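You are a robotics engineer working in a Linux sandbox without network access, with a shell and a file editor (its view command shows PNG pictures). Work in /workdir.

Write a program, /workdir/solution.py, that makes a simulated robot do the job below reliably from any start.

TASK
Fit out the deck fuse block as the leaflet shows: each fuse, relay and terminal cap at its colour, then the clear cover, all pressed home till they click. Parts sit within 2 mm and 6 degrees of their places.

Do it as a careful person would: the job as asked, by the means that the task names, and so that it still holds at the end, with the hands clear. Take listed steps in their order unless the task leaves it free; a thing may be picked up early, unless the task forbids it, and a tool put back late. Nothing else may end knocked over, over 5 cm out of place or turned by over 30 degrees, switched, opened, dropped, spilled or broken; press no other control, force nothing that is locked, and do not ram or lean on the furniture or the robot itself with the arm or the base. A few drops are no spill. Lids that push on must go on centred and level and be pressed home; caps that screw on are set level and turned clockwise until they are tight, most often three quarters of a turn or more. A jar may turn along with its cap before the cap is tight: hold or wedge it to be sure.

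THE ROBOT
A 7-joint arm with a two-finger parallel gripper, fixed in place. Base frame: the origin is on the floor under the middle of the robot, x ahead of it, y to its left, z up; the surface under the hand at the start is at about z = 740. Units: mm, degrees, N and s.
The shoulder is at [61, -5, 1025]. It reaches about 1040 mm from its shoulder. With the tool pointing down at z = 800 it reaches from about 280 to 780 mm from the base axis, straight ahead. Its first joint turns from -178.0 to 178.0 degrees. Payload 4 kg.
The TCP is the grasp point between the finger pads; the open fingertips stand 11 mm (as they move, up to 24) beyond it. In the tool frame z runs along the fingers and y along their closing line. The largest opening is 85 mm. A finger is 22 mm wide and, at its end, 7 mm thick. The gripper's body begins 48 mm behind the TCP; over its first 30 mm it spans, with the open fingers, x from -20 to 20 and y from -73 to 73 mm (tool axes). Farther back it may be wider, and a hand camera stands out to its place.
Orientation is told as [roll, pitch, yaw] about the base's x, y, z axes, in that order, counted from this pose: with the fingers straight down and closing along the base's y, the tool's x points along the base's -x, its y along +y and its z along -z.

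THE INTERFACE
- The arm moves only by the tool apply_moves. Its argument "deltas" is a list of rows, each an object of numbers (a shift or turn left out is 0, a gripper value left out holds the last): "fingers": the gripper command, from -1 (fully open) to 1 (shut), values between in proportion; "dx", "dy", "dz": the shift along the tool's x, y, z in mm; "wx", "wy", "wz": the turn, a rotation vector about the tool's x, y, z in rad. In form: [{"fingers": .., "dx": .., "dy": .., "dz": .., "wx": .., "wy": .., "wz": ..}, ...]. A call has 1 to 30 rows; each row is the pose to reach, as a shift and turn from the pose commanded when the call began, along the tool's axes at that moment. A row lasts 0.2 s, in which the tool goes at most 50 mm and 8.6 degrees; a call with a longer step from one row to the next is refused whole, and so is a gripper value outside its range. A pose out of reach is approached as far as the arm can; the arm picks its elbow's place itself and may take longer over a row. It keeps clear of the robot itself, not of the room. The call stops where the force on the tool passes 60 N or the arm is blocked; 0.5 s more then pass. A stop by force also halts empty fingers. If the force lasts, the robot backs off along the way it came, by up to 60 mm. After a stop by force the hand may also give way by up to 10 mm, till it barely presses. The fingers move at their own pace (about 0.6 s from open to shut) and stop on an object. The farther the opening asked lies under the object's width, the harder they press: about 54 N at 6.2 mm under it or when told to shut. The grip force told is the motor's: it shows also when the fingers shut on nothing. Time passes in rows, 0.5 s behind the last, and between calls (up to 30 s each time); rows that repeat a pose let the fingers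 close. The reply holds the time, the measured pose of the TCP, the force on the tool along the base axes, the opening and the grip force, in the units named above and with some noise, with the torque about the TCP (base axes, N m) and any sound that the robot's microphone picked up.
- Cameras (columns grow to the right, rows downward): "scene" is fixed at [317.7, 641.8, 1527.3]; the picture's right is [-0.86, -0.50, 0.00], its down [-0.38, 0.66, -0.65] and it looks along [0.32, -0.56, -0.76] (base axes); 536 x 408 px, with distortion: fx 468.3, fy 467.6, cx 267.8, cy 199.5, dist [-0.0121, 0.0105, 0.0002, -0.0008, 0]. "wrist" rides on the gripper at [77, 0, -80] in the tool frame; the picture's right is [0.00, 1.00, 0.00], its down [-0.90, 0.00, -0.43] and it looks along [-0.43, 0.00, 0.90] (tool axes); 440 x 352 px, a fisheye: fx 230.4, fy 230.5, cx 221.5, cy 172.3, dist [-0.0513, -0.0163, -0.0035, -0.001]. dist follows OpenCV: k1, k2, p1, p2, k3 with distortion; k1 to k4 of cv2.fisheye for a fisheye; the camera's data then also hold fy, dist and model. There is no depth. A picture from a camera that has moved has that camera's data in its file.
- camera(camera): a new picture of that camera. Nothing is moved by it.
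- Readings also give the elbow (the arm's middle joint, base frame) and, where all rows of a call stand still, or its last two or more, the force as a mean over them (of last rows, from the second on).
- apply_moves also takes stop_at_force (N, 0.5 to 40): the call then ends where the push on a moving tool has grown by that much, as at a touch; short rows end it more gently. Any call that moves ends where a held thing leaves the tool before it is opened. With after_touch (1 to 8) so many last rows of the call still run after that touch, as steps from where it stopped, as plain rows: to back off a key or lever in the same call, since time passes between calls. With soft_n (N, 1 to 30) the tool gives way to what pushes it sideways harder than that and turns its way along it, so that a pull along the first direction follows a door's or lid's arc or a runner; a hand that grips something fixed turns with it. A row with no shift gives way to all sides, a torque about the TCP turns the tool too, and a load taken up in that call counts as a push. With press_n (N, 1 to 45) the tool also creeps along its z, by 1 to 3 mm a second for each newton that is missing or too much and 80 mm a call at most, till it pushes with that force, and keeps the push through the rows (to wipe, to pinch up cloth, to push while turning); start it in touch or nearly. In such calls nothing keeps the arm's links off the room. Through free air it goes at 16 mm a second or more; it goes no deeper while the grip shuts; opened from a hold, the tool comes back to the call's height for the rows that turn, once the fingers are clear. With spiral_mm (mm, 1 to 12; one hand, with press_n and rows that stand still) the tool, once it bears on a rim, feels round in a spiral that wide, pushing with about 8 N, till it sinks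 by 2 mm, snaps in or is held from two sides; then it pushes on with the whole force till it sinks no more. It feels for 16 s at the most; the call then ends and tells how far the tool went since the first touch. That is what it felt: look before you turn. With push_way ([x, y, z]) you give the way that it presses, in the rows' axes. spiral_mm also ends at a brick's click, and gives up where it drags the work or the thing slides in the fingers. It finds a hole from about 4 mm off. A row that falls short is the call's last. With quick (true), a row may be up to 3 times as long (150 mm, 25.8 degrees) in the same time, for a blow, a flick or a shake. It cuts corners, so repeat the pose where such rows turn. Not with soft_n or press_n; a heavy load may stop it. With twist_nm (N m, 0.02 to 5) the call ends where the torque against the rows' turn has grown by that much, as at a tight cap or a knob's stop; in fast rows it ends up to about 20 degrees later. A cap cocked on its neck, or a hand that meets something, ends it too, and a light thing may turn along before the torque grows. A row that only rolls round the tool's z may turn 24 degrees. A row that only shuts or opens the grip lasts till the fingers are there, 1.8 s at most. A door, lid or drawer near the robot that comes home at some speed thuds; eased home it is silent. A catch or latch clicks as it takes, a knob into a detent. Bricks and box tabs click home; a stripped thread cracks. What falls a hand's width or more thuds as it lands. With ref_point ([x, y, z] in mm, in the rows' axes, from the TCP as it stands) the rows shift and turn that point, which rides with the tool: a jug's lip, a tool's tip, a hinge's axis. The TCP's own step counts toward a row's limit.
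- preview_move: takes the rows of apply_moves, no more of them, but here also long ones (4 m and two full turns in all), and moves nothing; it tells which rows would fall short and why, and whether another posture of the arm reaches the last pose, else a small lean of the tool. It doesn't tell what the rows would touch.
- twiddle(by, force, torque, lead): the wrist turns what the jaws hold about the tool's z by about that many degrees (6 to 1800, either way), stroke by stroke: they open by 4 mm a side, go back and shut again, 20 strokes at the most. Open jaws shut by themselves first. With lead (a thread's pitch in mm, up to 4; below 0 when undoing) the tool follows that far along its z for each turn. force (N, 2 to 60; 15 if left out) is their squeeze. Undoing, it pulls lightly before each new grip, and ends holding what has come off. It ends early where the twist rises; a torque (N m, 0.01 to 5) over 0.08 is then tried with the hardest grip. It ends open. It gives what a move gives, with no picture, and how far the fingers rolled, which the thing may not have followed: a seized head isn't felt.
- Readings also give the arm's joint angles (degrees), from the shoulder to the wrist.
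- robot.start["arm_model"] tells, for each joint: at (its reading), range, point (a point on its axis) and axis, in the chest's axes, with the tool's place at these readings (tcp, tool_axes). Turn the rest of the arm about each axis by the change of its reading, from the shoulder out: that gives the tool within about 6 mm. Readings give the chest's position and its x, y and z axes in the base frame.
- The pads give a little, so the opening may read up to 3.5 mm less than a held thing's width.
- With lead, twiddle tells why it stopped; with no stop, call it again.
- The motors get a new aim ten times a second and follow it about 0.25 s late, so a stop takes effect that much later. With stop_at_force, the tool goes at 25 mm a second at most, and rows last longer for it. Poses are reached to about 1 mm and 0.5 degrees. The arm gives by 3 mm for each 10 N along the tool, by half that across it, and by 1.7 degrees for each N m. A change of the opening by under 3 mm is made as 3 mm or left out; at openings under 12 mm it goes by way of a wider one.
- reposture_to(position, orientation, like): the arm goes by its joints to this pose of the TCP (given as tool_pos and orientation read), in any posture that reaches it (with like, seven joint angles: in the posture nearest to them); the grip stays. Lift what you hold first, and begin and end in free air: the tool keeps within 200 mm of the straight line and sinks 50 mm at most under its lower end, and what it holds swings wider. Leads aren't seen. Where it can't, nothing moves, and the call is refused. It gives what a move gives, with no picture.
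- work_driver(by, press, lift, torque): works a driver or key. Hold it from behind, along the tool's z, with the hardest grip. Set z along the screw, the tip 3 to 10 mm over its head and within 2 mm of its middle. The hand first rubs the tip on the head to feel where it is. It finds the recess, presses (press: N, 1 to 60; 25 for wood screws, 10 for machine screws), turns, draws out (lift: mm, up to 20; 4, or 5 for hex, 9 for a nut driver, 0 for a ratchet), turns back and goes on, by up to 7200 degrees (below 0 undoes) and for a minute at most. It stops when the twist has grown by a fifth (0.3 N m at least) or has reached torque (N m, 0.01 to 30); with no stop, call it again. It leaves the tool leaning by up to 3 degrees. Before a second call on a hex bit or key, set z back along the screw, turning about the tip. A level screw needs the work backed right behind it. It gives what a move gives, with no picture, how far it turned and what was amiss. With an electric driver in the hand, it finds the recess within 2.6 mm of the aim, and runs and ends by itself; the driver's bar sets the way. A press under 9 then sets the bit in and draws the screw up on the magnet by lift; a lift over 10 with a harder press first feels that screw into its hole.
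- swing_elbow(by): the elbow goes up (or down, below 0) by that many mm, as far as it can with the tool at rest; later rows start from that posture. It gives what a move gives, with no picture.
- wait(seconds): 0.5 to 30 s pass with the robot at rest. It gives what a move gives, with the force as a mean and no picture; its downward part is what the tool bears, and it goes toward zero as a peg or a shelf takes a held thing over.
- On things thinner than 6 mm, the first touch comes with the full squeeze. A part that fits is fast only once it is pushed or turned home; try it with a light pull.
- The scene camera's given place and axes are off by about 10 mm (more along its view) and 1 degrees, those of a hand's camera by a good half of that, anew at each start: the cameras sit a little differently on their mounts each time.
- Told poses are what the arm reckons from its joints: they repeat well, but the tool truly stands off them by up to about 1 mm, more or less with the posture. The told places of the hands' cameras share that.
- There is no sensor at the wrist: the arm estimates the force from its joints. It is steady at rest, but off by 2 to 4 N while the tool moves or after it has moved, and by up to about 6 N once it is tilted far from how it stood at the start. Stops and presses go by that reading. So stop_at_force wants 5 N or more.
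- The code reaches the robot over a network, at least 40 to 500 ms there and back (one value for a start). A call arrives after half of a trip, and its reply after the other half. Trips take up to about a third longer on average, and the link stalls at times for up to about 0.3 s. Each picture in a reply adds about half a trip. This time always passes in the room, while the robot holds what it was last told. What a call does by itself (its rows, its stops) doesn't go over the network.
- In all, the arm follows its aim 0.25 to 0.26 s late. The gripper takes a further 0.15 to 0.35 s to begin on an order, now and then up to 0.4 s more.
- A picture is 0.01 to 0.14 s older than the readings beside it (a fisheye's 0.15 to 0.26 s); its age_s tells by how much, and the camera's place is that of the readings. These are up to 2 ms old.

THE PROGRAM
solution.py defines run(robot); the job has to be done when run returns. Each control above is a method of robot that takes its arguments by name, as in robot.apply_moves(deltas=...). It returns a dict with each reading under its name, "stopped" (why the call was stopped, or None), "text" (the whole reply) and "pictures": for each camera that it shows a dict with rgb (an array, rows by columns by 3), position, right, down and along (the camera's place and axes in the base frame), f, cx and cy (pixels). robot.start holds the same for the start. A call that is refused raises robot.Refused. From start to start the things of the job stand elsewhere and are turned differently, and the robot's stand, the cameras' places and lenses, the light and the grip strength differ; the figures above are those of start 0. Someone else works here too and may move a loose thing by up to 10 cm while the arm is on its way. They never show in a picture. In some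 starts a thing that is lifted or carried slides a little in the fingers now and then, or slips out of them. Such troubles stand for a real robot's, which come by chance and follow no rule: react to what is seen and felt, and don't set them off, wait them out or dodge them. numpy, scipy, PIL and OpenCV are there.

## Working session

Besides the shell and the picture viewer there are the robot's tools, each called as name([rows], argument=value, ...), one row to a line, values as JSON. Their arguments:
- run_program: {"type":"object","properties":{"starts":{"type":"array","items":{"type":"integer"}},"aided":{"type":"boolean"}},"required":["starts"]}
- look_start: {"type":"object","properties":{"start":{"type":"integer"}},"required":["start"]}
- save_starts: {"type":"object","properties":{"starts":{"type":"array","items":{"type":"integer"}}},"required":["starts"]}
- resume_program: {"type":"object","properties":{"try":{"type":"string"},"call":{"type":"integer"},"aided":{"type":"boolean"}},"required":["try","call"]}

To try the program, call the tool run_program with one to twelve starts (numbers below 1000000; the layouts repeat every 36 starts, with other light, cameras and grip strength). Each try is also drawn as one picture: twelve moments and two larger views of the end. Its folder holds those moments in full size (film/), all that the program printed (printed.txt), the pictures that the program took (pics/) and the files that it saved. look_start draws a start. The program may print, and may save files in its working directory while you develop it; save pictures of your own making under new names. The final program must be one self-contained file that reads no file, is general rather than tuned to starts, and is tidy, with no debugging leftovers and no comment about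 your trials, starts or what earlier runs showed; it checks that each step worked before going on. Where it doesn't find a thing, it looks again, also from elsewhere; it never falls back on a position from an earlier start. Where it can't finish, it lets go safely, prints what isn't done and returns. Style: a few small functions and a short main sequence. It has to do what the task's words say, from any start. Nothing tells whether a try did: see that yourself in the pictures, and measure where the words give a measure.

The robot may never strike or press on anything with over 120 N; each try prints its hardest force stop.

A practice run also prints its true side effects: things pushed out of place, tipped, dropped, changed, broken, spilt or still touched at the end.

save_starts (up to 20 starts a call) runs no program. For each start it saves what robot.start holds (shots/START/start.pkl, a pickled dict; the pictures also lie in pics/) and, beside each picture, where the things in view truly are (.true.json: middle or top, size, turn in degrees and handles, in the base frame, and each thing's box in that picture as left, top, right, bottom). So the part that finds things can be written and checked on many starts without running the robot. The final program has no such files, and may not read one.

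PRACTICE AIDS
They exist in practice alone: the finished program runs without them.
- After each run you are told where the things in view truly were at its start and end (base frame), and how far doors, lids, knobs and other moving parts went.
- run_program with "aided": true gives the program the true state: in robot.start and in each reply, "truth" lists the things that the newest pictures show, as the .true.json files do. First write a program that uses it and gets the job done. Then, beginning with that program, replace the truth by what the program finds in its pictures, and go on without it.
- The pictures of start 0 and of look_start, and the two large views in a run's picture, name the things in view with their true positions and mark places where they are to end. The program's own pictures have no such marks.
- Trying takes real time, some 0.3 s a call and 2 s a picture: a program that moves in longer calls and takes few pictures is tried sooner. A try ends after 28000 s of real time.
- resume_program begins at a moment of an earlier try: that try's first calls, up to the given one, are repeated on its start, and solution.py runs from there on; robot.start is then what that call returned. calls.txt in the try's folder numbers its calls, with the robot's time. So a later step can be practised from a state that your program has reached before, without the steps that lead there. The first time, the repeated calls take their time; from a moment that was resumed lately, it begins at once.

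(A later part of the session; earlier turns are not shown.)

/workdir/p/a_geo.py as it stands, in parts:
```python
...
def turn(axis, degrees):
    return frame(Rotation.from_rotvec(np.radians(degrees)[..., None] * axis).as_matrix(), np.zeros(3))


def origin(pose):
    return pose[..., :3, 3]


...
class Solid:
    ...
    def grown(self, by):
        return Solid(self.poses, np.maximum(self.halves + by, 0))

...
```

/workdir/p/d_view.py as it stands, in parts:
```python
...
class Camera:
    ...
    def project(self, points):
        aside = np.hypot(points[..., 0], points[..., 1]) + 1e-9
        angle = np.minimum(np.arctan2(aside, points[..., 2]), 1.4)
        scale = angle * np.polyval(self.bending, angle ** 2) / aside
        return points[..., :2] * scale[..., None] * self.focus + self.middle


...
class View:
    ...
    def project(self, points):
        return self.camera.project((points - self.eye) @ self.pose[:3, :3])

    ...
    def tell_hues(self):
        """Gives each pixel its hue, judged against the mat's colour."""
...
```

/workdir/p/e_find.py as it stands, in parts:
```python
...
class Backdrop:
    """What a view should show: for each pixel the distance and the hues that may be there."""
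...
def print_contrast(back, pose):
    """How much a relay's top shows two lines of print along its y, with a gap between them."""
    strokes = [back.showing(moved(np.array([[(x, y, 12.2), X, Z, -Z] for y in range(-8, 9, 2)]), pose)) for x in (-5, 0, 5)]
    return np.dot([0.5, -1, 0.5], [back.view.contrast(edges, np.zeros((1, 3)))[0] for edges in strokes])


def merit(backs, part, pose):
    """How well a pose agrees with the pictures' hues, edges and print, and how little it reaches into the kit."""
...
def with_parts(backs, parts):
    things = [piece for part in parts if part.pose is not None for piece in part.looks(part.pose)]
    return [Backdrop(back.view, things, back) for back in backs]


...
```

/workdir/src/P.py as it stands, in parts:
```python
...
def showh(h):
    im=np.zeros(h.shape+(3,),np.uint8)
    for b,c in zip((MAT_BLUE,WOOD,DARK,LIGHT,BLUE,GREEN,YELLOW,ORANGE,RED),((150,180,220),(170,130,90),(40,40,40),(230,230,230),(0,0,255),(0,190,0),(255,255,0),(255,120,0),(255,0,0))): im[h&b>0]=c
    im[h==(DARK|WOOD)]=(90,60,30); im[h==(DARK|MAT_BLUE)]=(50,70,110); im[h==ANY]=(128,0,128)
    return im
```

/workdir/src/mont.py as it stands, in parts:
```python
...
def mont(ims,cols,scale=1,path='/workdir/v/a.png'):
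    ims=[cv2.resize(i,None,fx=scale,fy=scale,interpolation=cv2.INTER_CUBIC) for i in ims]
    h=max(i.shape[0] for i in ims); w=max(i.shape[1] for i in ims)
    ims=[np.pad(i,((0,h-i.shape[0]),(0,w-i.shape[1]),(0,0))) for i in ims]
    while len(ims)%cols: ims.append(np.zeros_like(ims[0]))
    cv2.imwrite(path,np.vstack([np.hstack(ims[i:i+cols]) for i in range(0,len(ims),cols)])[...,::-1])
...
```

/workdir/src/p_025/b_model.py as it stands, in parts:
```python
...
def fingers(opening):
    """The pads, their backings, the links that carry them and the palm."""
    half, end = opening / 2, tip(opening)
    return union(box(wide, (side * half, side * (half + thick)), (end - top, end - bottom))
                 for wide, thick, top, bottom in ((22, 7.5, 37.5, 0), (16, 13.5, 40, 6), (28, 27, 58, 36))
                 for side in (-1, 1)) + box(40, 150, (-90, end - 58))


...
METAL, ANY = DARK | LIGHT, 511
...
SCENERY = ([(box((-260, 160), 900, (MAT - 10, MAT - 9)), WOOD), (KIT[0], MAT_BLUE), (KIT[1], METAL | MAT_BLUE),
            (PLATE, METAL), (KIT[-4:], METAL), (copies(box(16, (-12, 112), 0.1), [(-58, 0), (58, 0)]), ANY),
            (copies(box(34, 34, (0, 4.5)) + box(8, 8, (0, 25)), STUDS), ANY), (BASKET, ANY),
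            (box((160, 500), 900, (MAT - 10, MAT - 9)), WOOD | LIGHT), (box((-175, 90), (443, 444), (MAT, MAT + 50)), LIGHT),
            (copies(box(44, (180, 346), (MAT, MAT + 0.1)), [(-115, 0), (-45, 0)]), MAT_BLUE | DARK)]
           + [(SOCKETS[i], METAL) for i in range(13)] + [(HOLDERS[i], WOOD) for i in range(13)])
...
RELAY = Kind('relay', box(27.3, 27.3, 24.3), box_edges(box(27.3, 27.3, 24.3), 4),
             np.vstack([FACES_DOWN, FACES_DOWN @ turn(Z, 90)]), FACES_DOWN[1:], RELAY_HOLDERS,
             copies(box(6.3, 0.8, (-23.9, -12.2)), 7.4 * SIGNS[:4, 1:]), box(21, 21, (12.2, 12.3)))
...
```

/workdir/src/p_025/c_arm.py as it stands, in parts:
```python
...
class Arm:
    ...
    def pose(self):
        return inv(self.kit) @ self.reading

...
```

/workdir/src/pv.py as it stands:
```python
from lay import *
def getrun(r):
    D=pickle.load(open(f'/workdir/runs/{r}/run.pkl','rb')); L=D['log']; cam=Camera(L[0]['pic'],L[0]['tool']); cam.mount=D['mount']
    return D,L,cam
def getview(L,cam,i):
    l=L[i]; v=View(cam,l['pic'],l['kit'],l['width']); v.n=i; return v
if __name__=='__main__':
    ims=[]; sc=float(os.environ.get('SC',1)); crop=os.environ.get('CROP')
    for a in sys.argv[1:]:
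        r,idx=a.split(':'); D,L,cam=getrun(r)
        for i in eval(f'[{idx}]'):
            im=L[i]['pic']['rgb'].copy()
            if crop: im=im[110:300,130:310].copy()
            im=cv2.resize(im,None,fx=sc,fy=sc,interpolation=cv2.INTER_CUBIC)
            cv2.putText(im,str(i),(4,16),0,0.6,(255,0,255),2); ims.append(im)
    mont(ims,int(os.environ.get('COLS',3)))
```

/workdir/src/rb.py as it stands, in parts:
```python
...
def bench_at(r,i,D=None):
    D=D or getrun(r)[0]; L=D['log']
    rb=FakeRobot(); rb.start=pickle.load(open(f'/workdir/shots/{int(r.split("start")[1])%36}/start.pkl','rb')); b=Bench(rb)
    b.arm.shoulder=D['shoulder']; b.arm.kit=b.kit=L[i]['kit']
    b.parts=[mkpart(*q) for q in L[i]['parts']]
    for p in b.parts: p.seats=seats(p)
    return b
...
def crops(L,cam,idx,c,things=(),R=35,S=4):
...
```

View /workdir/v/a.png

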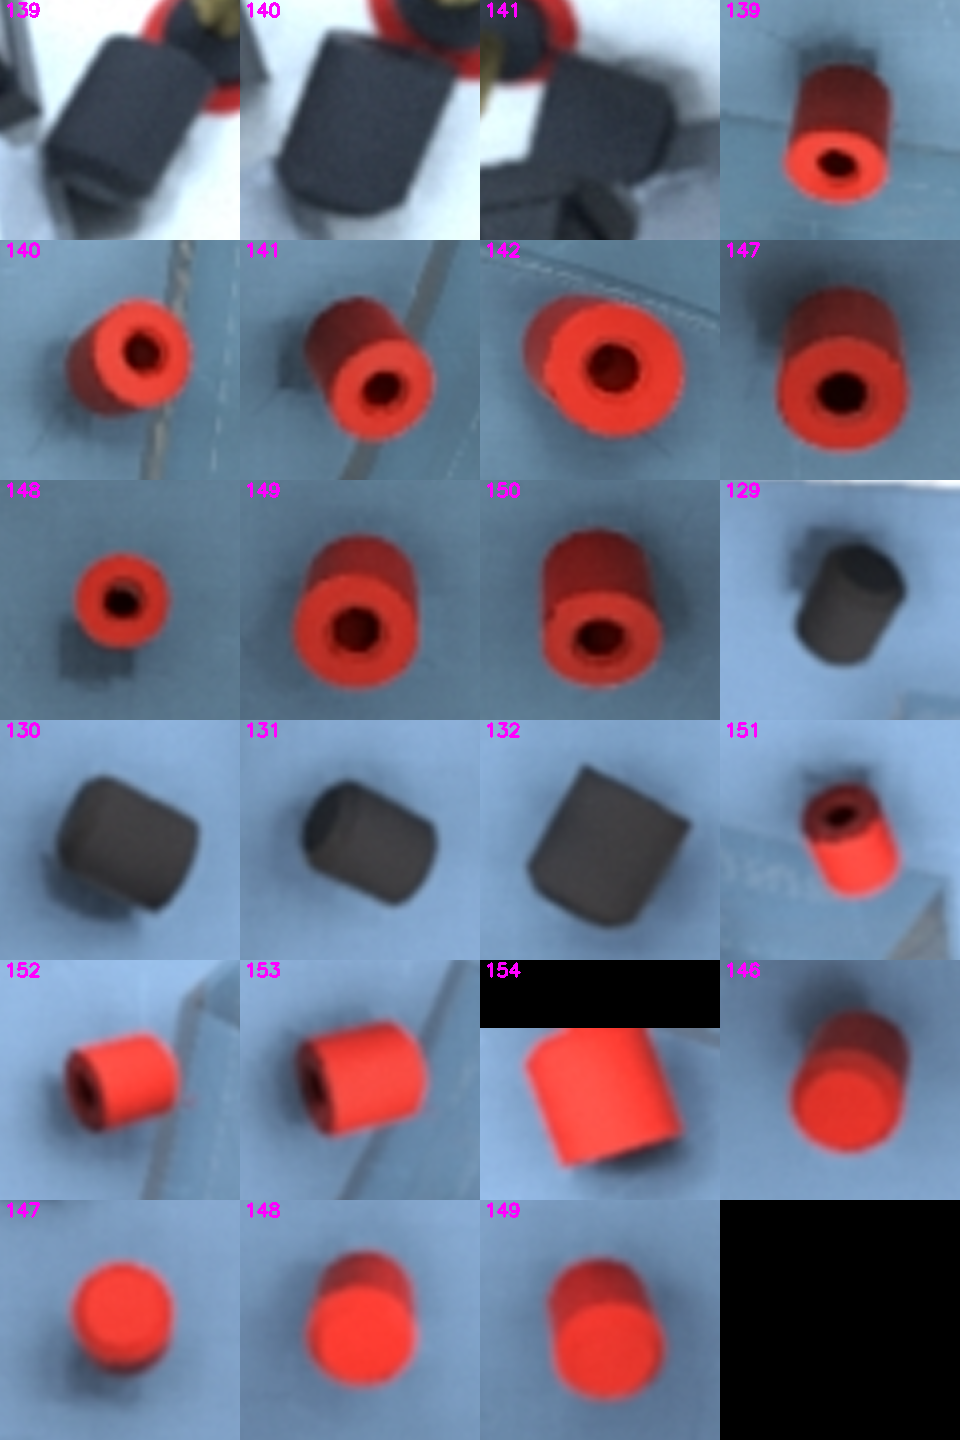

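```bash
cd /workdir/src; export OMP_NUM_THREADS=1; cat > t55.py <<'EOF'
from rb import *
ims=[]
for r,idx in (('028_start95',[139,140]),('028_start164',[92,93]),('028_start106',[140]),('027_start119',[3]),('027_start110',[4]),('026_start76',[2])):
    D,L,cam=getrun(r); getview(L,cam,2).tell_hues()
    for i in idx:
        v=getview(L,cam,i); v.tell_hues(); x,y=v.project(np.array([[0,-60,5.]]))[0].astype(int)
        f=lambda im: cv2.resize(np.pad(im,((100,100),(100,100),(0,0)))[y:y+200,x:x+200],None,fx=1.75,fy=1.75,interpolation=cv2.INTER_NEAREST)
        ims+=[f(L[i]['pic']['rgb']),f(showh(v.hues))]
mont(ims,4)
EOF
python t55.py
```

```text
Traceback (most recent call last):
  File "/workdir/src/t55.py", line 8, in <module>
    ims+=[f(L[i]['pic']['rgb']),f(showh(v.hues))]
          ~^^^^^^^^^^^^^^^^^^^^
  File "/workdir/src/t55.py", line 7, in <lambda>
    f=lambda im: cv2.resize(np.pad(im,((100,100),(100,100),(0,0)))[y:y+200,x:x+200],None,fx=1.75,fy=1.75,interpolation=cv2.INTER_NEAREST)
                 ~~~~~~~~~~^^^^^^^^^^^^^^^^^^^^^^^^^^^^^^^^^^^^^^^^^^^^^^^^^^^^^^^^^^^^^^^^^^^^^^^^^^^^^^^^^^^^^^^^^^^^^^^^^^^^^^^^^^^^^^
cv2.error: OpenCV(4.12.0) /io/opencv/modules/imgproc/src/resize.cpp:4208: error: (-215:Assertion failed) !ssize.empty() in function 'resize'
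```

View /workdir/v/a.png

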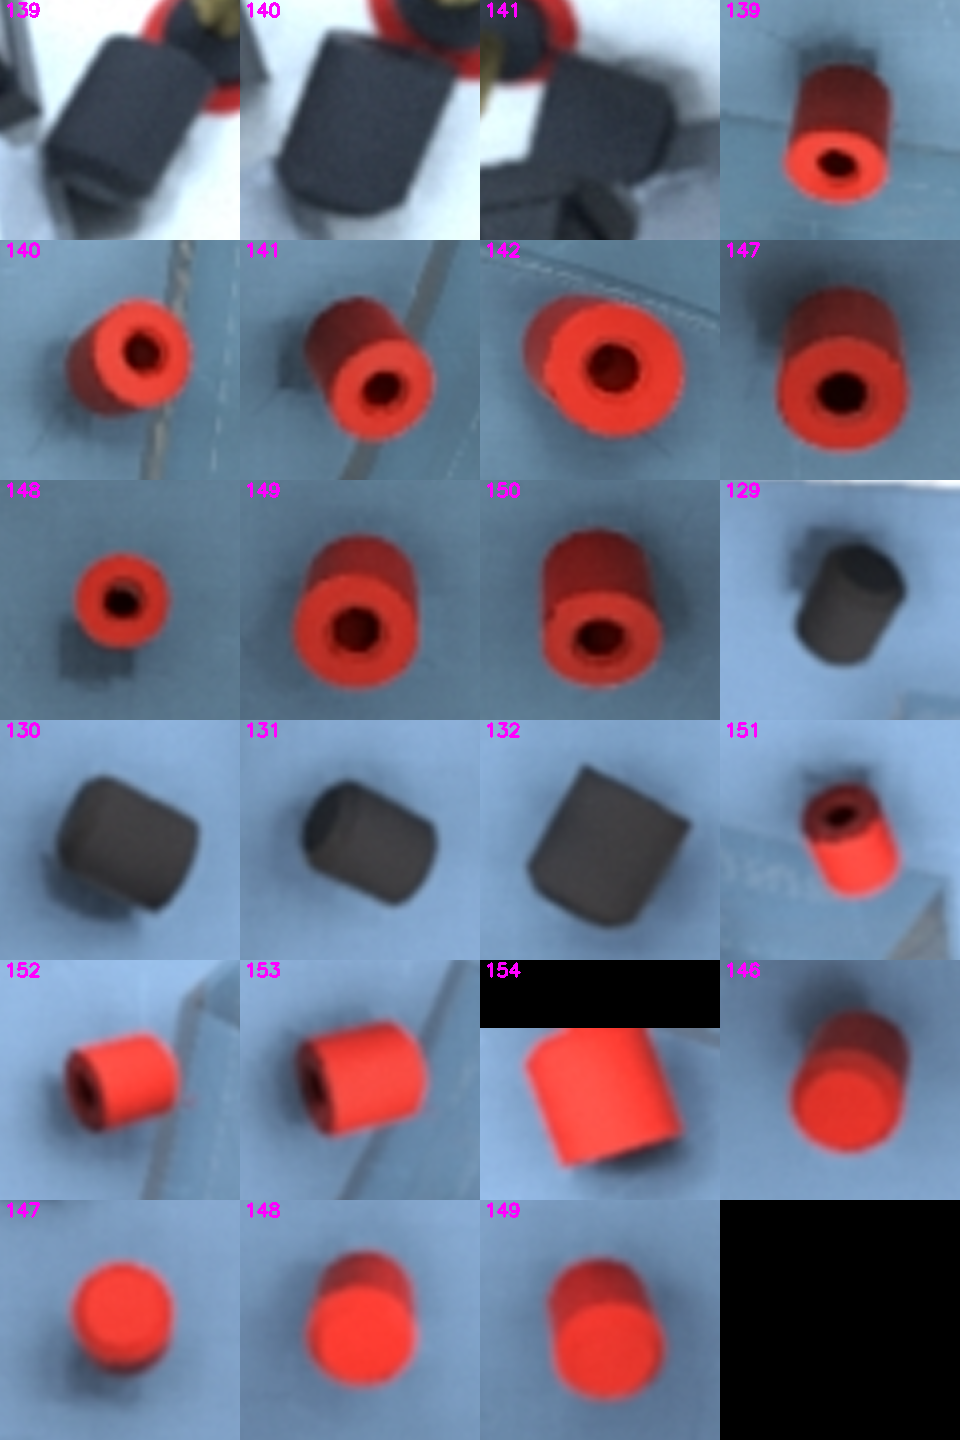

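```bash
cd /workdir/src; export OMP_NUM_THREADS=1; sed -i 's/x,y=v.project(np.array(\[\[0,-60,5.\]\]))\[0\].astype(int)/x,y=np.clip(v.project(np.array([[0,-60,5.]]))[0],100,(340,250)).astype(int)/' t55.py; python t55.py && echo ok
```

```text
ok
```

View /workdir/v/a.png

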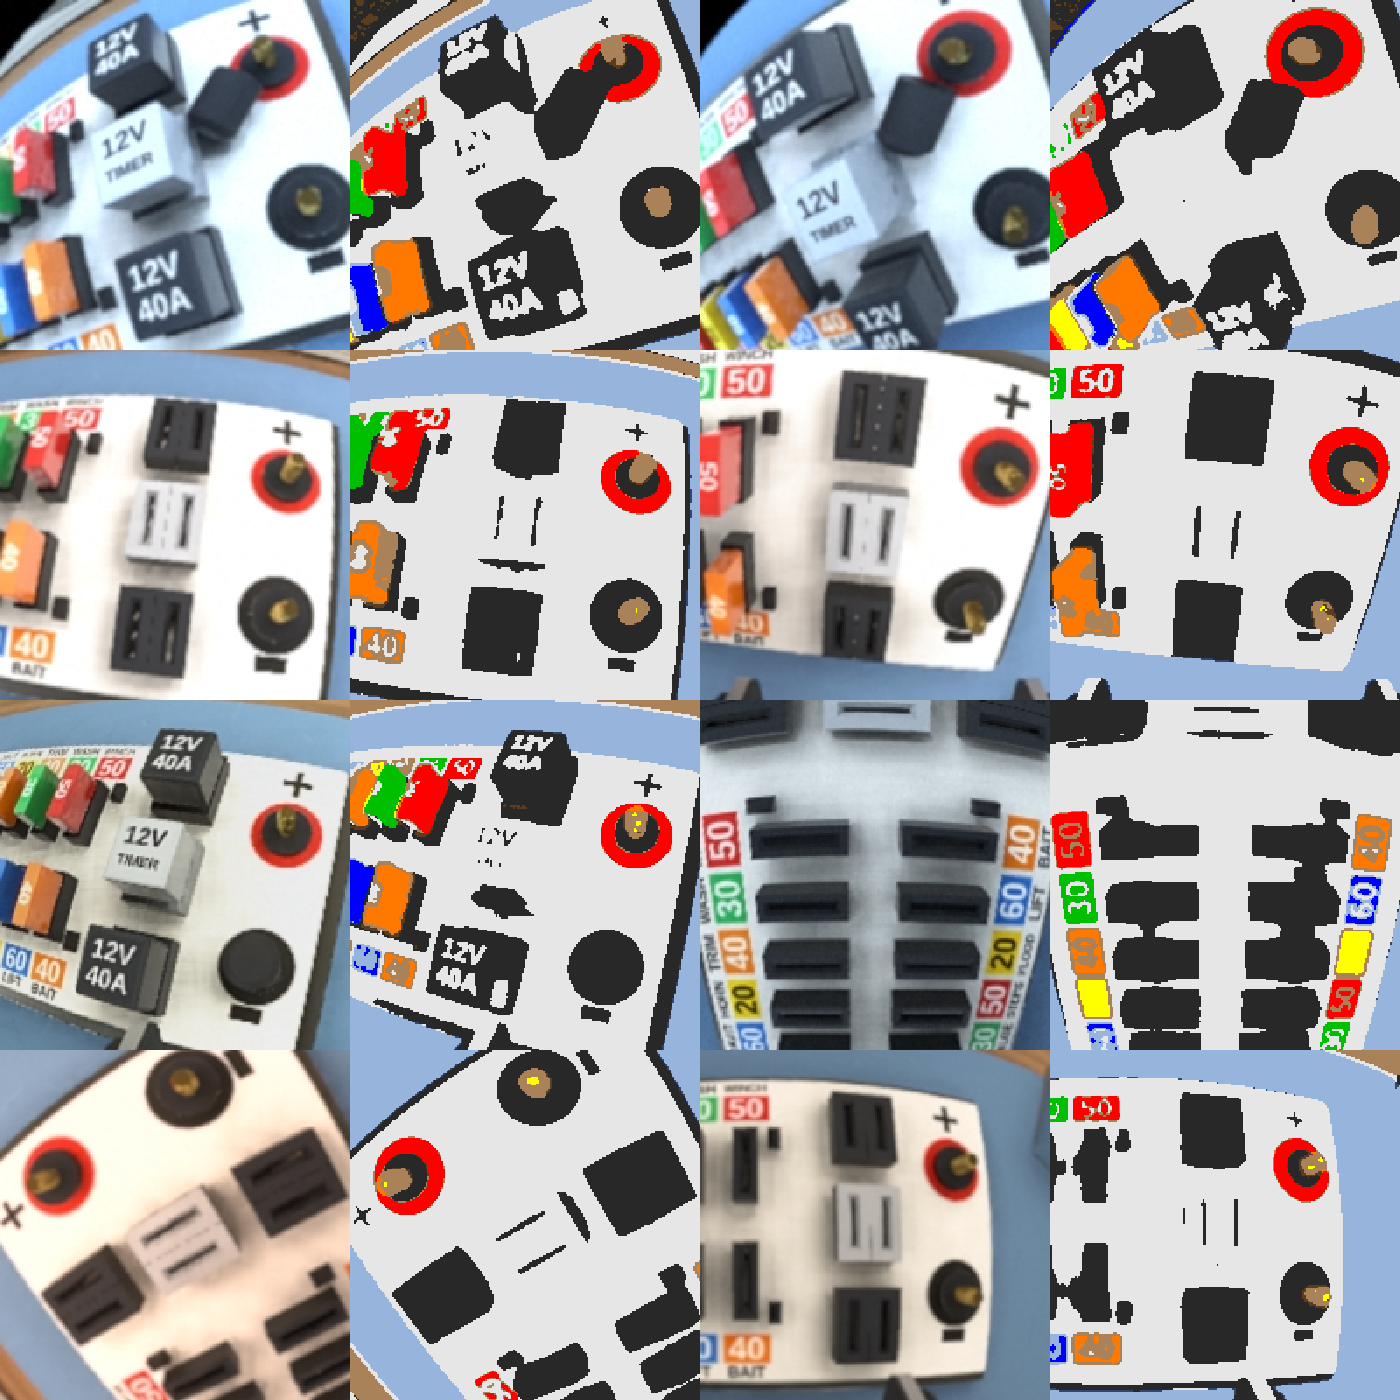

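```bash
cd /workdir/src; export OMP_NUM_THREADS=1; cat > t56.py <<'EOF'
from rb import *
def backs_of(L,cam,idx):
    B=[]
    for i in idx:
        v=getview(L,cam,i); v.tell_hues(); B.append(Backdrop(v,SCENERY+[(v.fingers.grown(2),ANY)]))
    return B
if __name__=='__main__':
  ims=[]
  for r,name,idx,j in (('028_start101','black relay',[168,169,170,171],172),('028_start105','grey relay',[100,101,102,103],104),('028_start95','grey relay',[89,90,91,92],93)):
    D,L,cam=getrun(r); getview(L,cam,2).tell_hues(); B=backs_of(L,cam,idx); b=bench_at(r,j,D)
    for p in b.parts:
        if p.name==name and p.pose is not None:
            BB=with_parts(B,[o for o in b.parts if o is not p])
            for q in (p.pose,p.pose@turn(Z,90)):
                print(r,origin(q).round(),q[:3,0].round(1),round(merit(BB,p,q)),[round(float(print_contrast(x,q))) for x in BB])
            ims+=crops(L,cam,idx,origin(p.pose),[(RELAY,p.pose)],R=40,S=4)
  mont(ims,4)
EOF
python t56.py
```

```text
028_start101 [-144.   40.  -10.] [ 0. -0. -1.] 733 [0, 0, 0, 0]
028_start101 [-144.   40.  -10.] [-1.  0. -0.] 716 [0, 0, 0, 0]
028_start101 [-145.  -31.  -10.] [ 1.  0. -0.] 441 [0, 0, 0, 0]
028_start101 [-145.  -31.  -10.] [-0. -0. -1.] 441 [0, 0, 0, 0]
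028_start105 [-146.   38.  -10.] [-0.  0. -1.] 1554 [0, 0, 0, 0]
028_start105 [-146.   38.  -10.] [ 1.  0. -0.] 1507 [0, 0, 0, 0]
028_start95 [ 68. 294.   1.] [-0.8  0.6  0.2] 2205 [0, 0, 0, 0]
028_start95 [ 68. 294.   1.] [-0.6 -0.8 -0. ] 2205 [0, 0, 0, 0]
```

View /workdir/v/a.png

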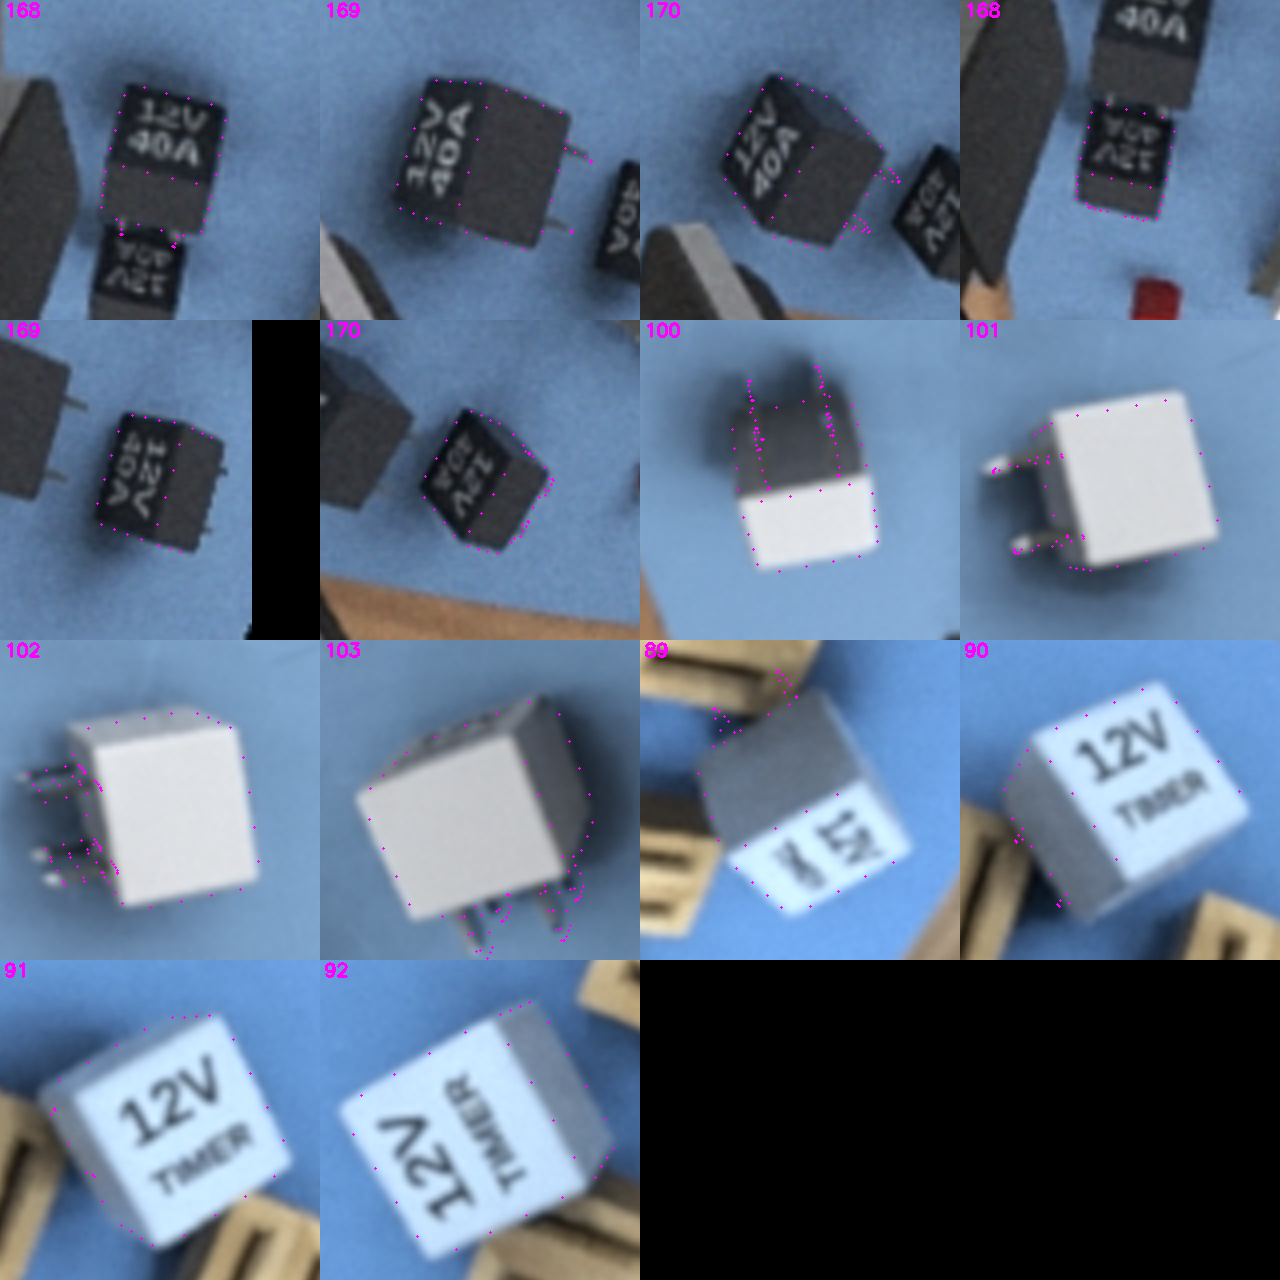

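```bash
cd /workdir; ls; ls p src; wc -l p/*.py
```

```text
he0.npy
he_006_start0.npy
he_006_start3.npy
p
pics
runs
shots
solution.py
src
start0
v
p:
a_geo.py
b_model.py
c_arm.py
d_view.py
e_find.py
f_bench.py
g_plan.py
h_work.py
z_main.py

src:
P.py
b.sh
base.py
cal.py
collect.py
comp.py
dev.py
drop.py
dv.py
e1.py
e2.py
ed.py
final.py
final.sh
geo.py
ih.py
jam.py
jx.sh
lag.py
lay.py
m_survey.py
mk.sh
mkih.py
mont.py
o1.txt
o2.txt
origins.npy
p_018
p_023
p_025
pr.py
pv.py
rb.py
sol_018.py
st.py
t1.py
t10.py
t11.py
t12.py
t13.py
t14.py
t15.py
t16.py
t17.py
t18.py
t19.py
t2.py
t20.py
t21.py
t22.py
t23.py
t24.py
t25.py
t26.py
t27.py
t28.py
t29.py
t3.py
t30.py
t31.py
t32.py
t33.py
t34.py
t35.py
t36.py
t37.py
t38.py
t39.py
t4.py
t40.py
t41.py
t42.py
t43.py
t44.py
t5.py
t50.py
t51.py
t52.py
t53.py
t54.py
t55.py
t56.py
t6.py
t7.py
t8.py
t9.py
top.py
  177 p/a_geo.py
  107 p/b_model.py
  138 p/c_arm.py
  224 p/d_view.py
  204 p/e_find.py
  135 p/f_bench.py
  181 p/g_plan.py
  250 p/h_work.py
   18 p/z_main.py
 1434 total
```

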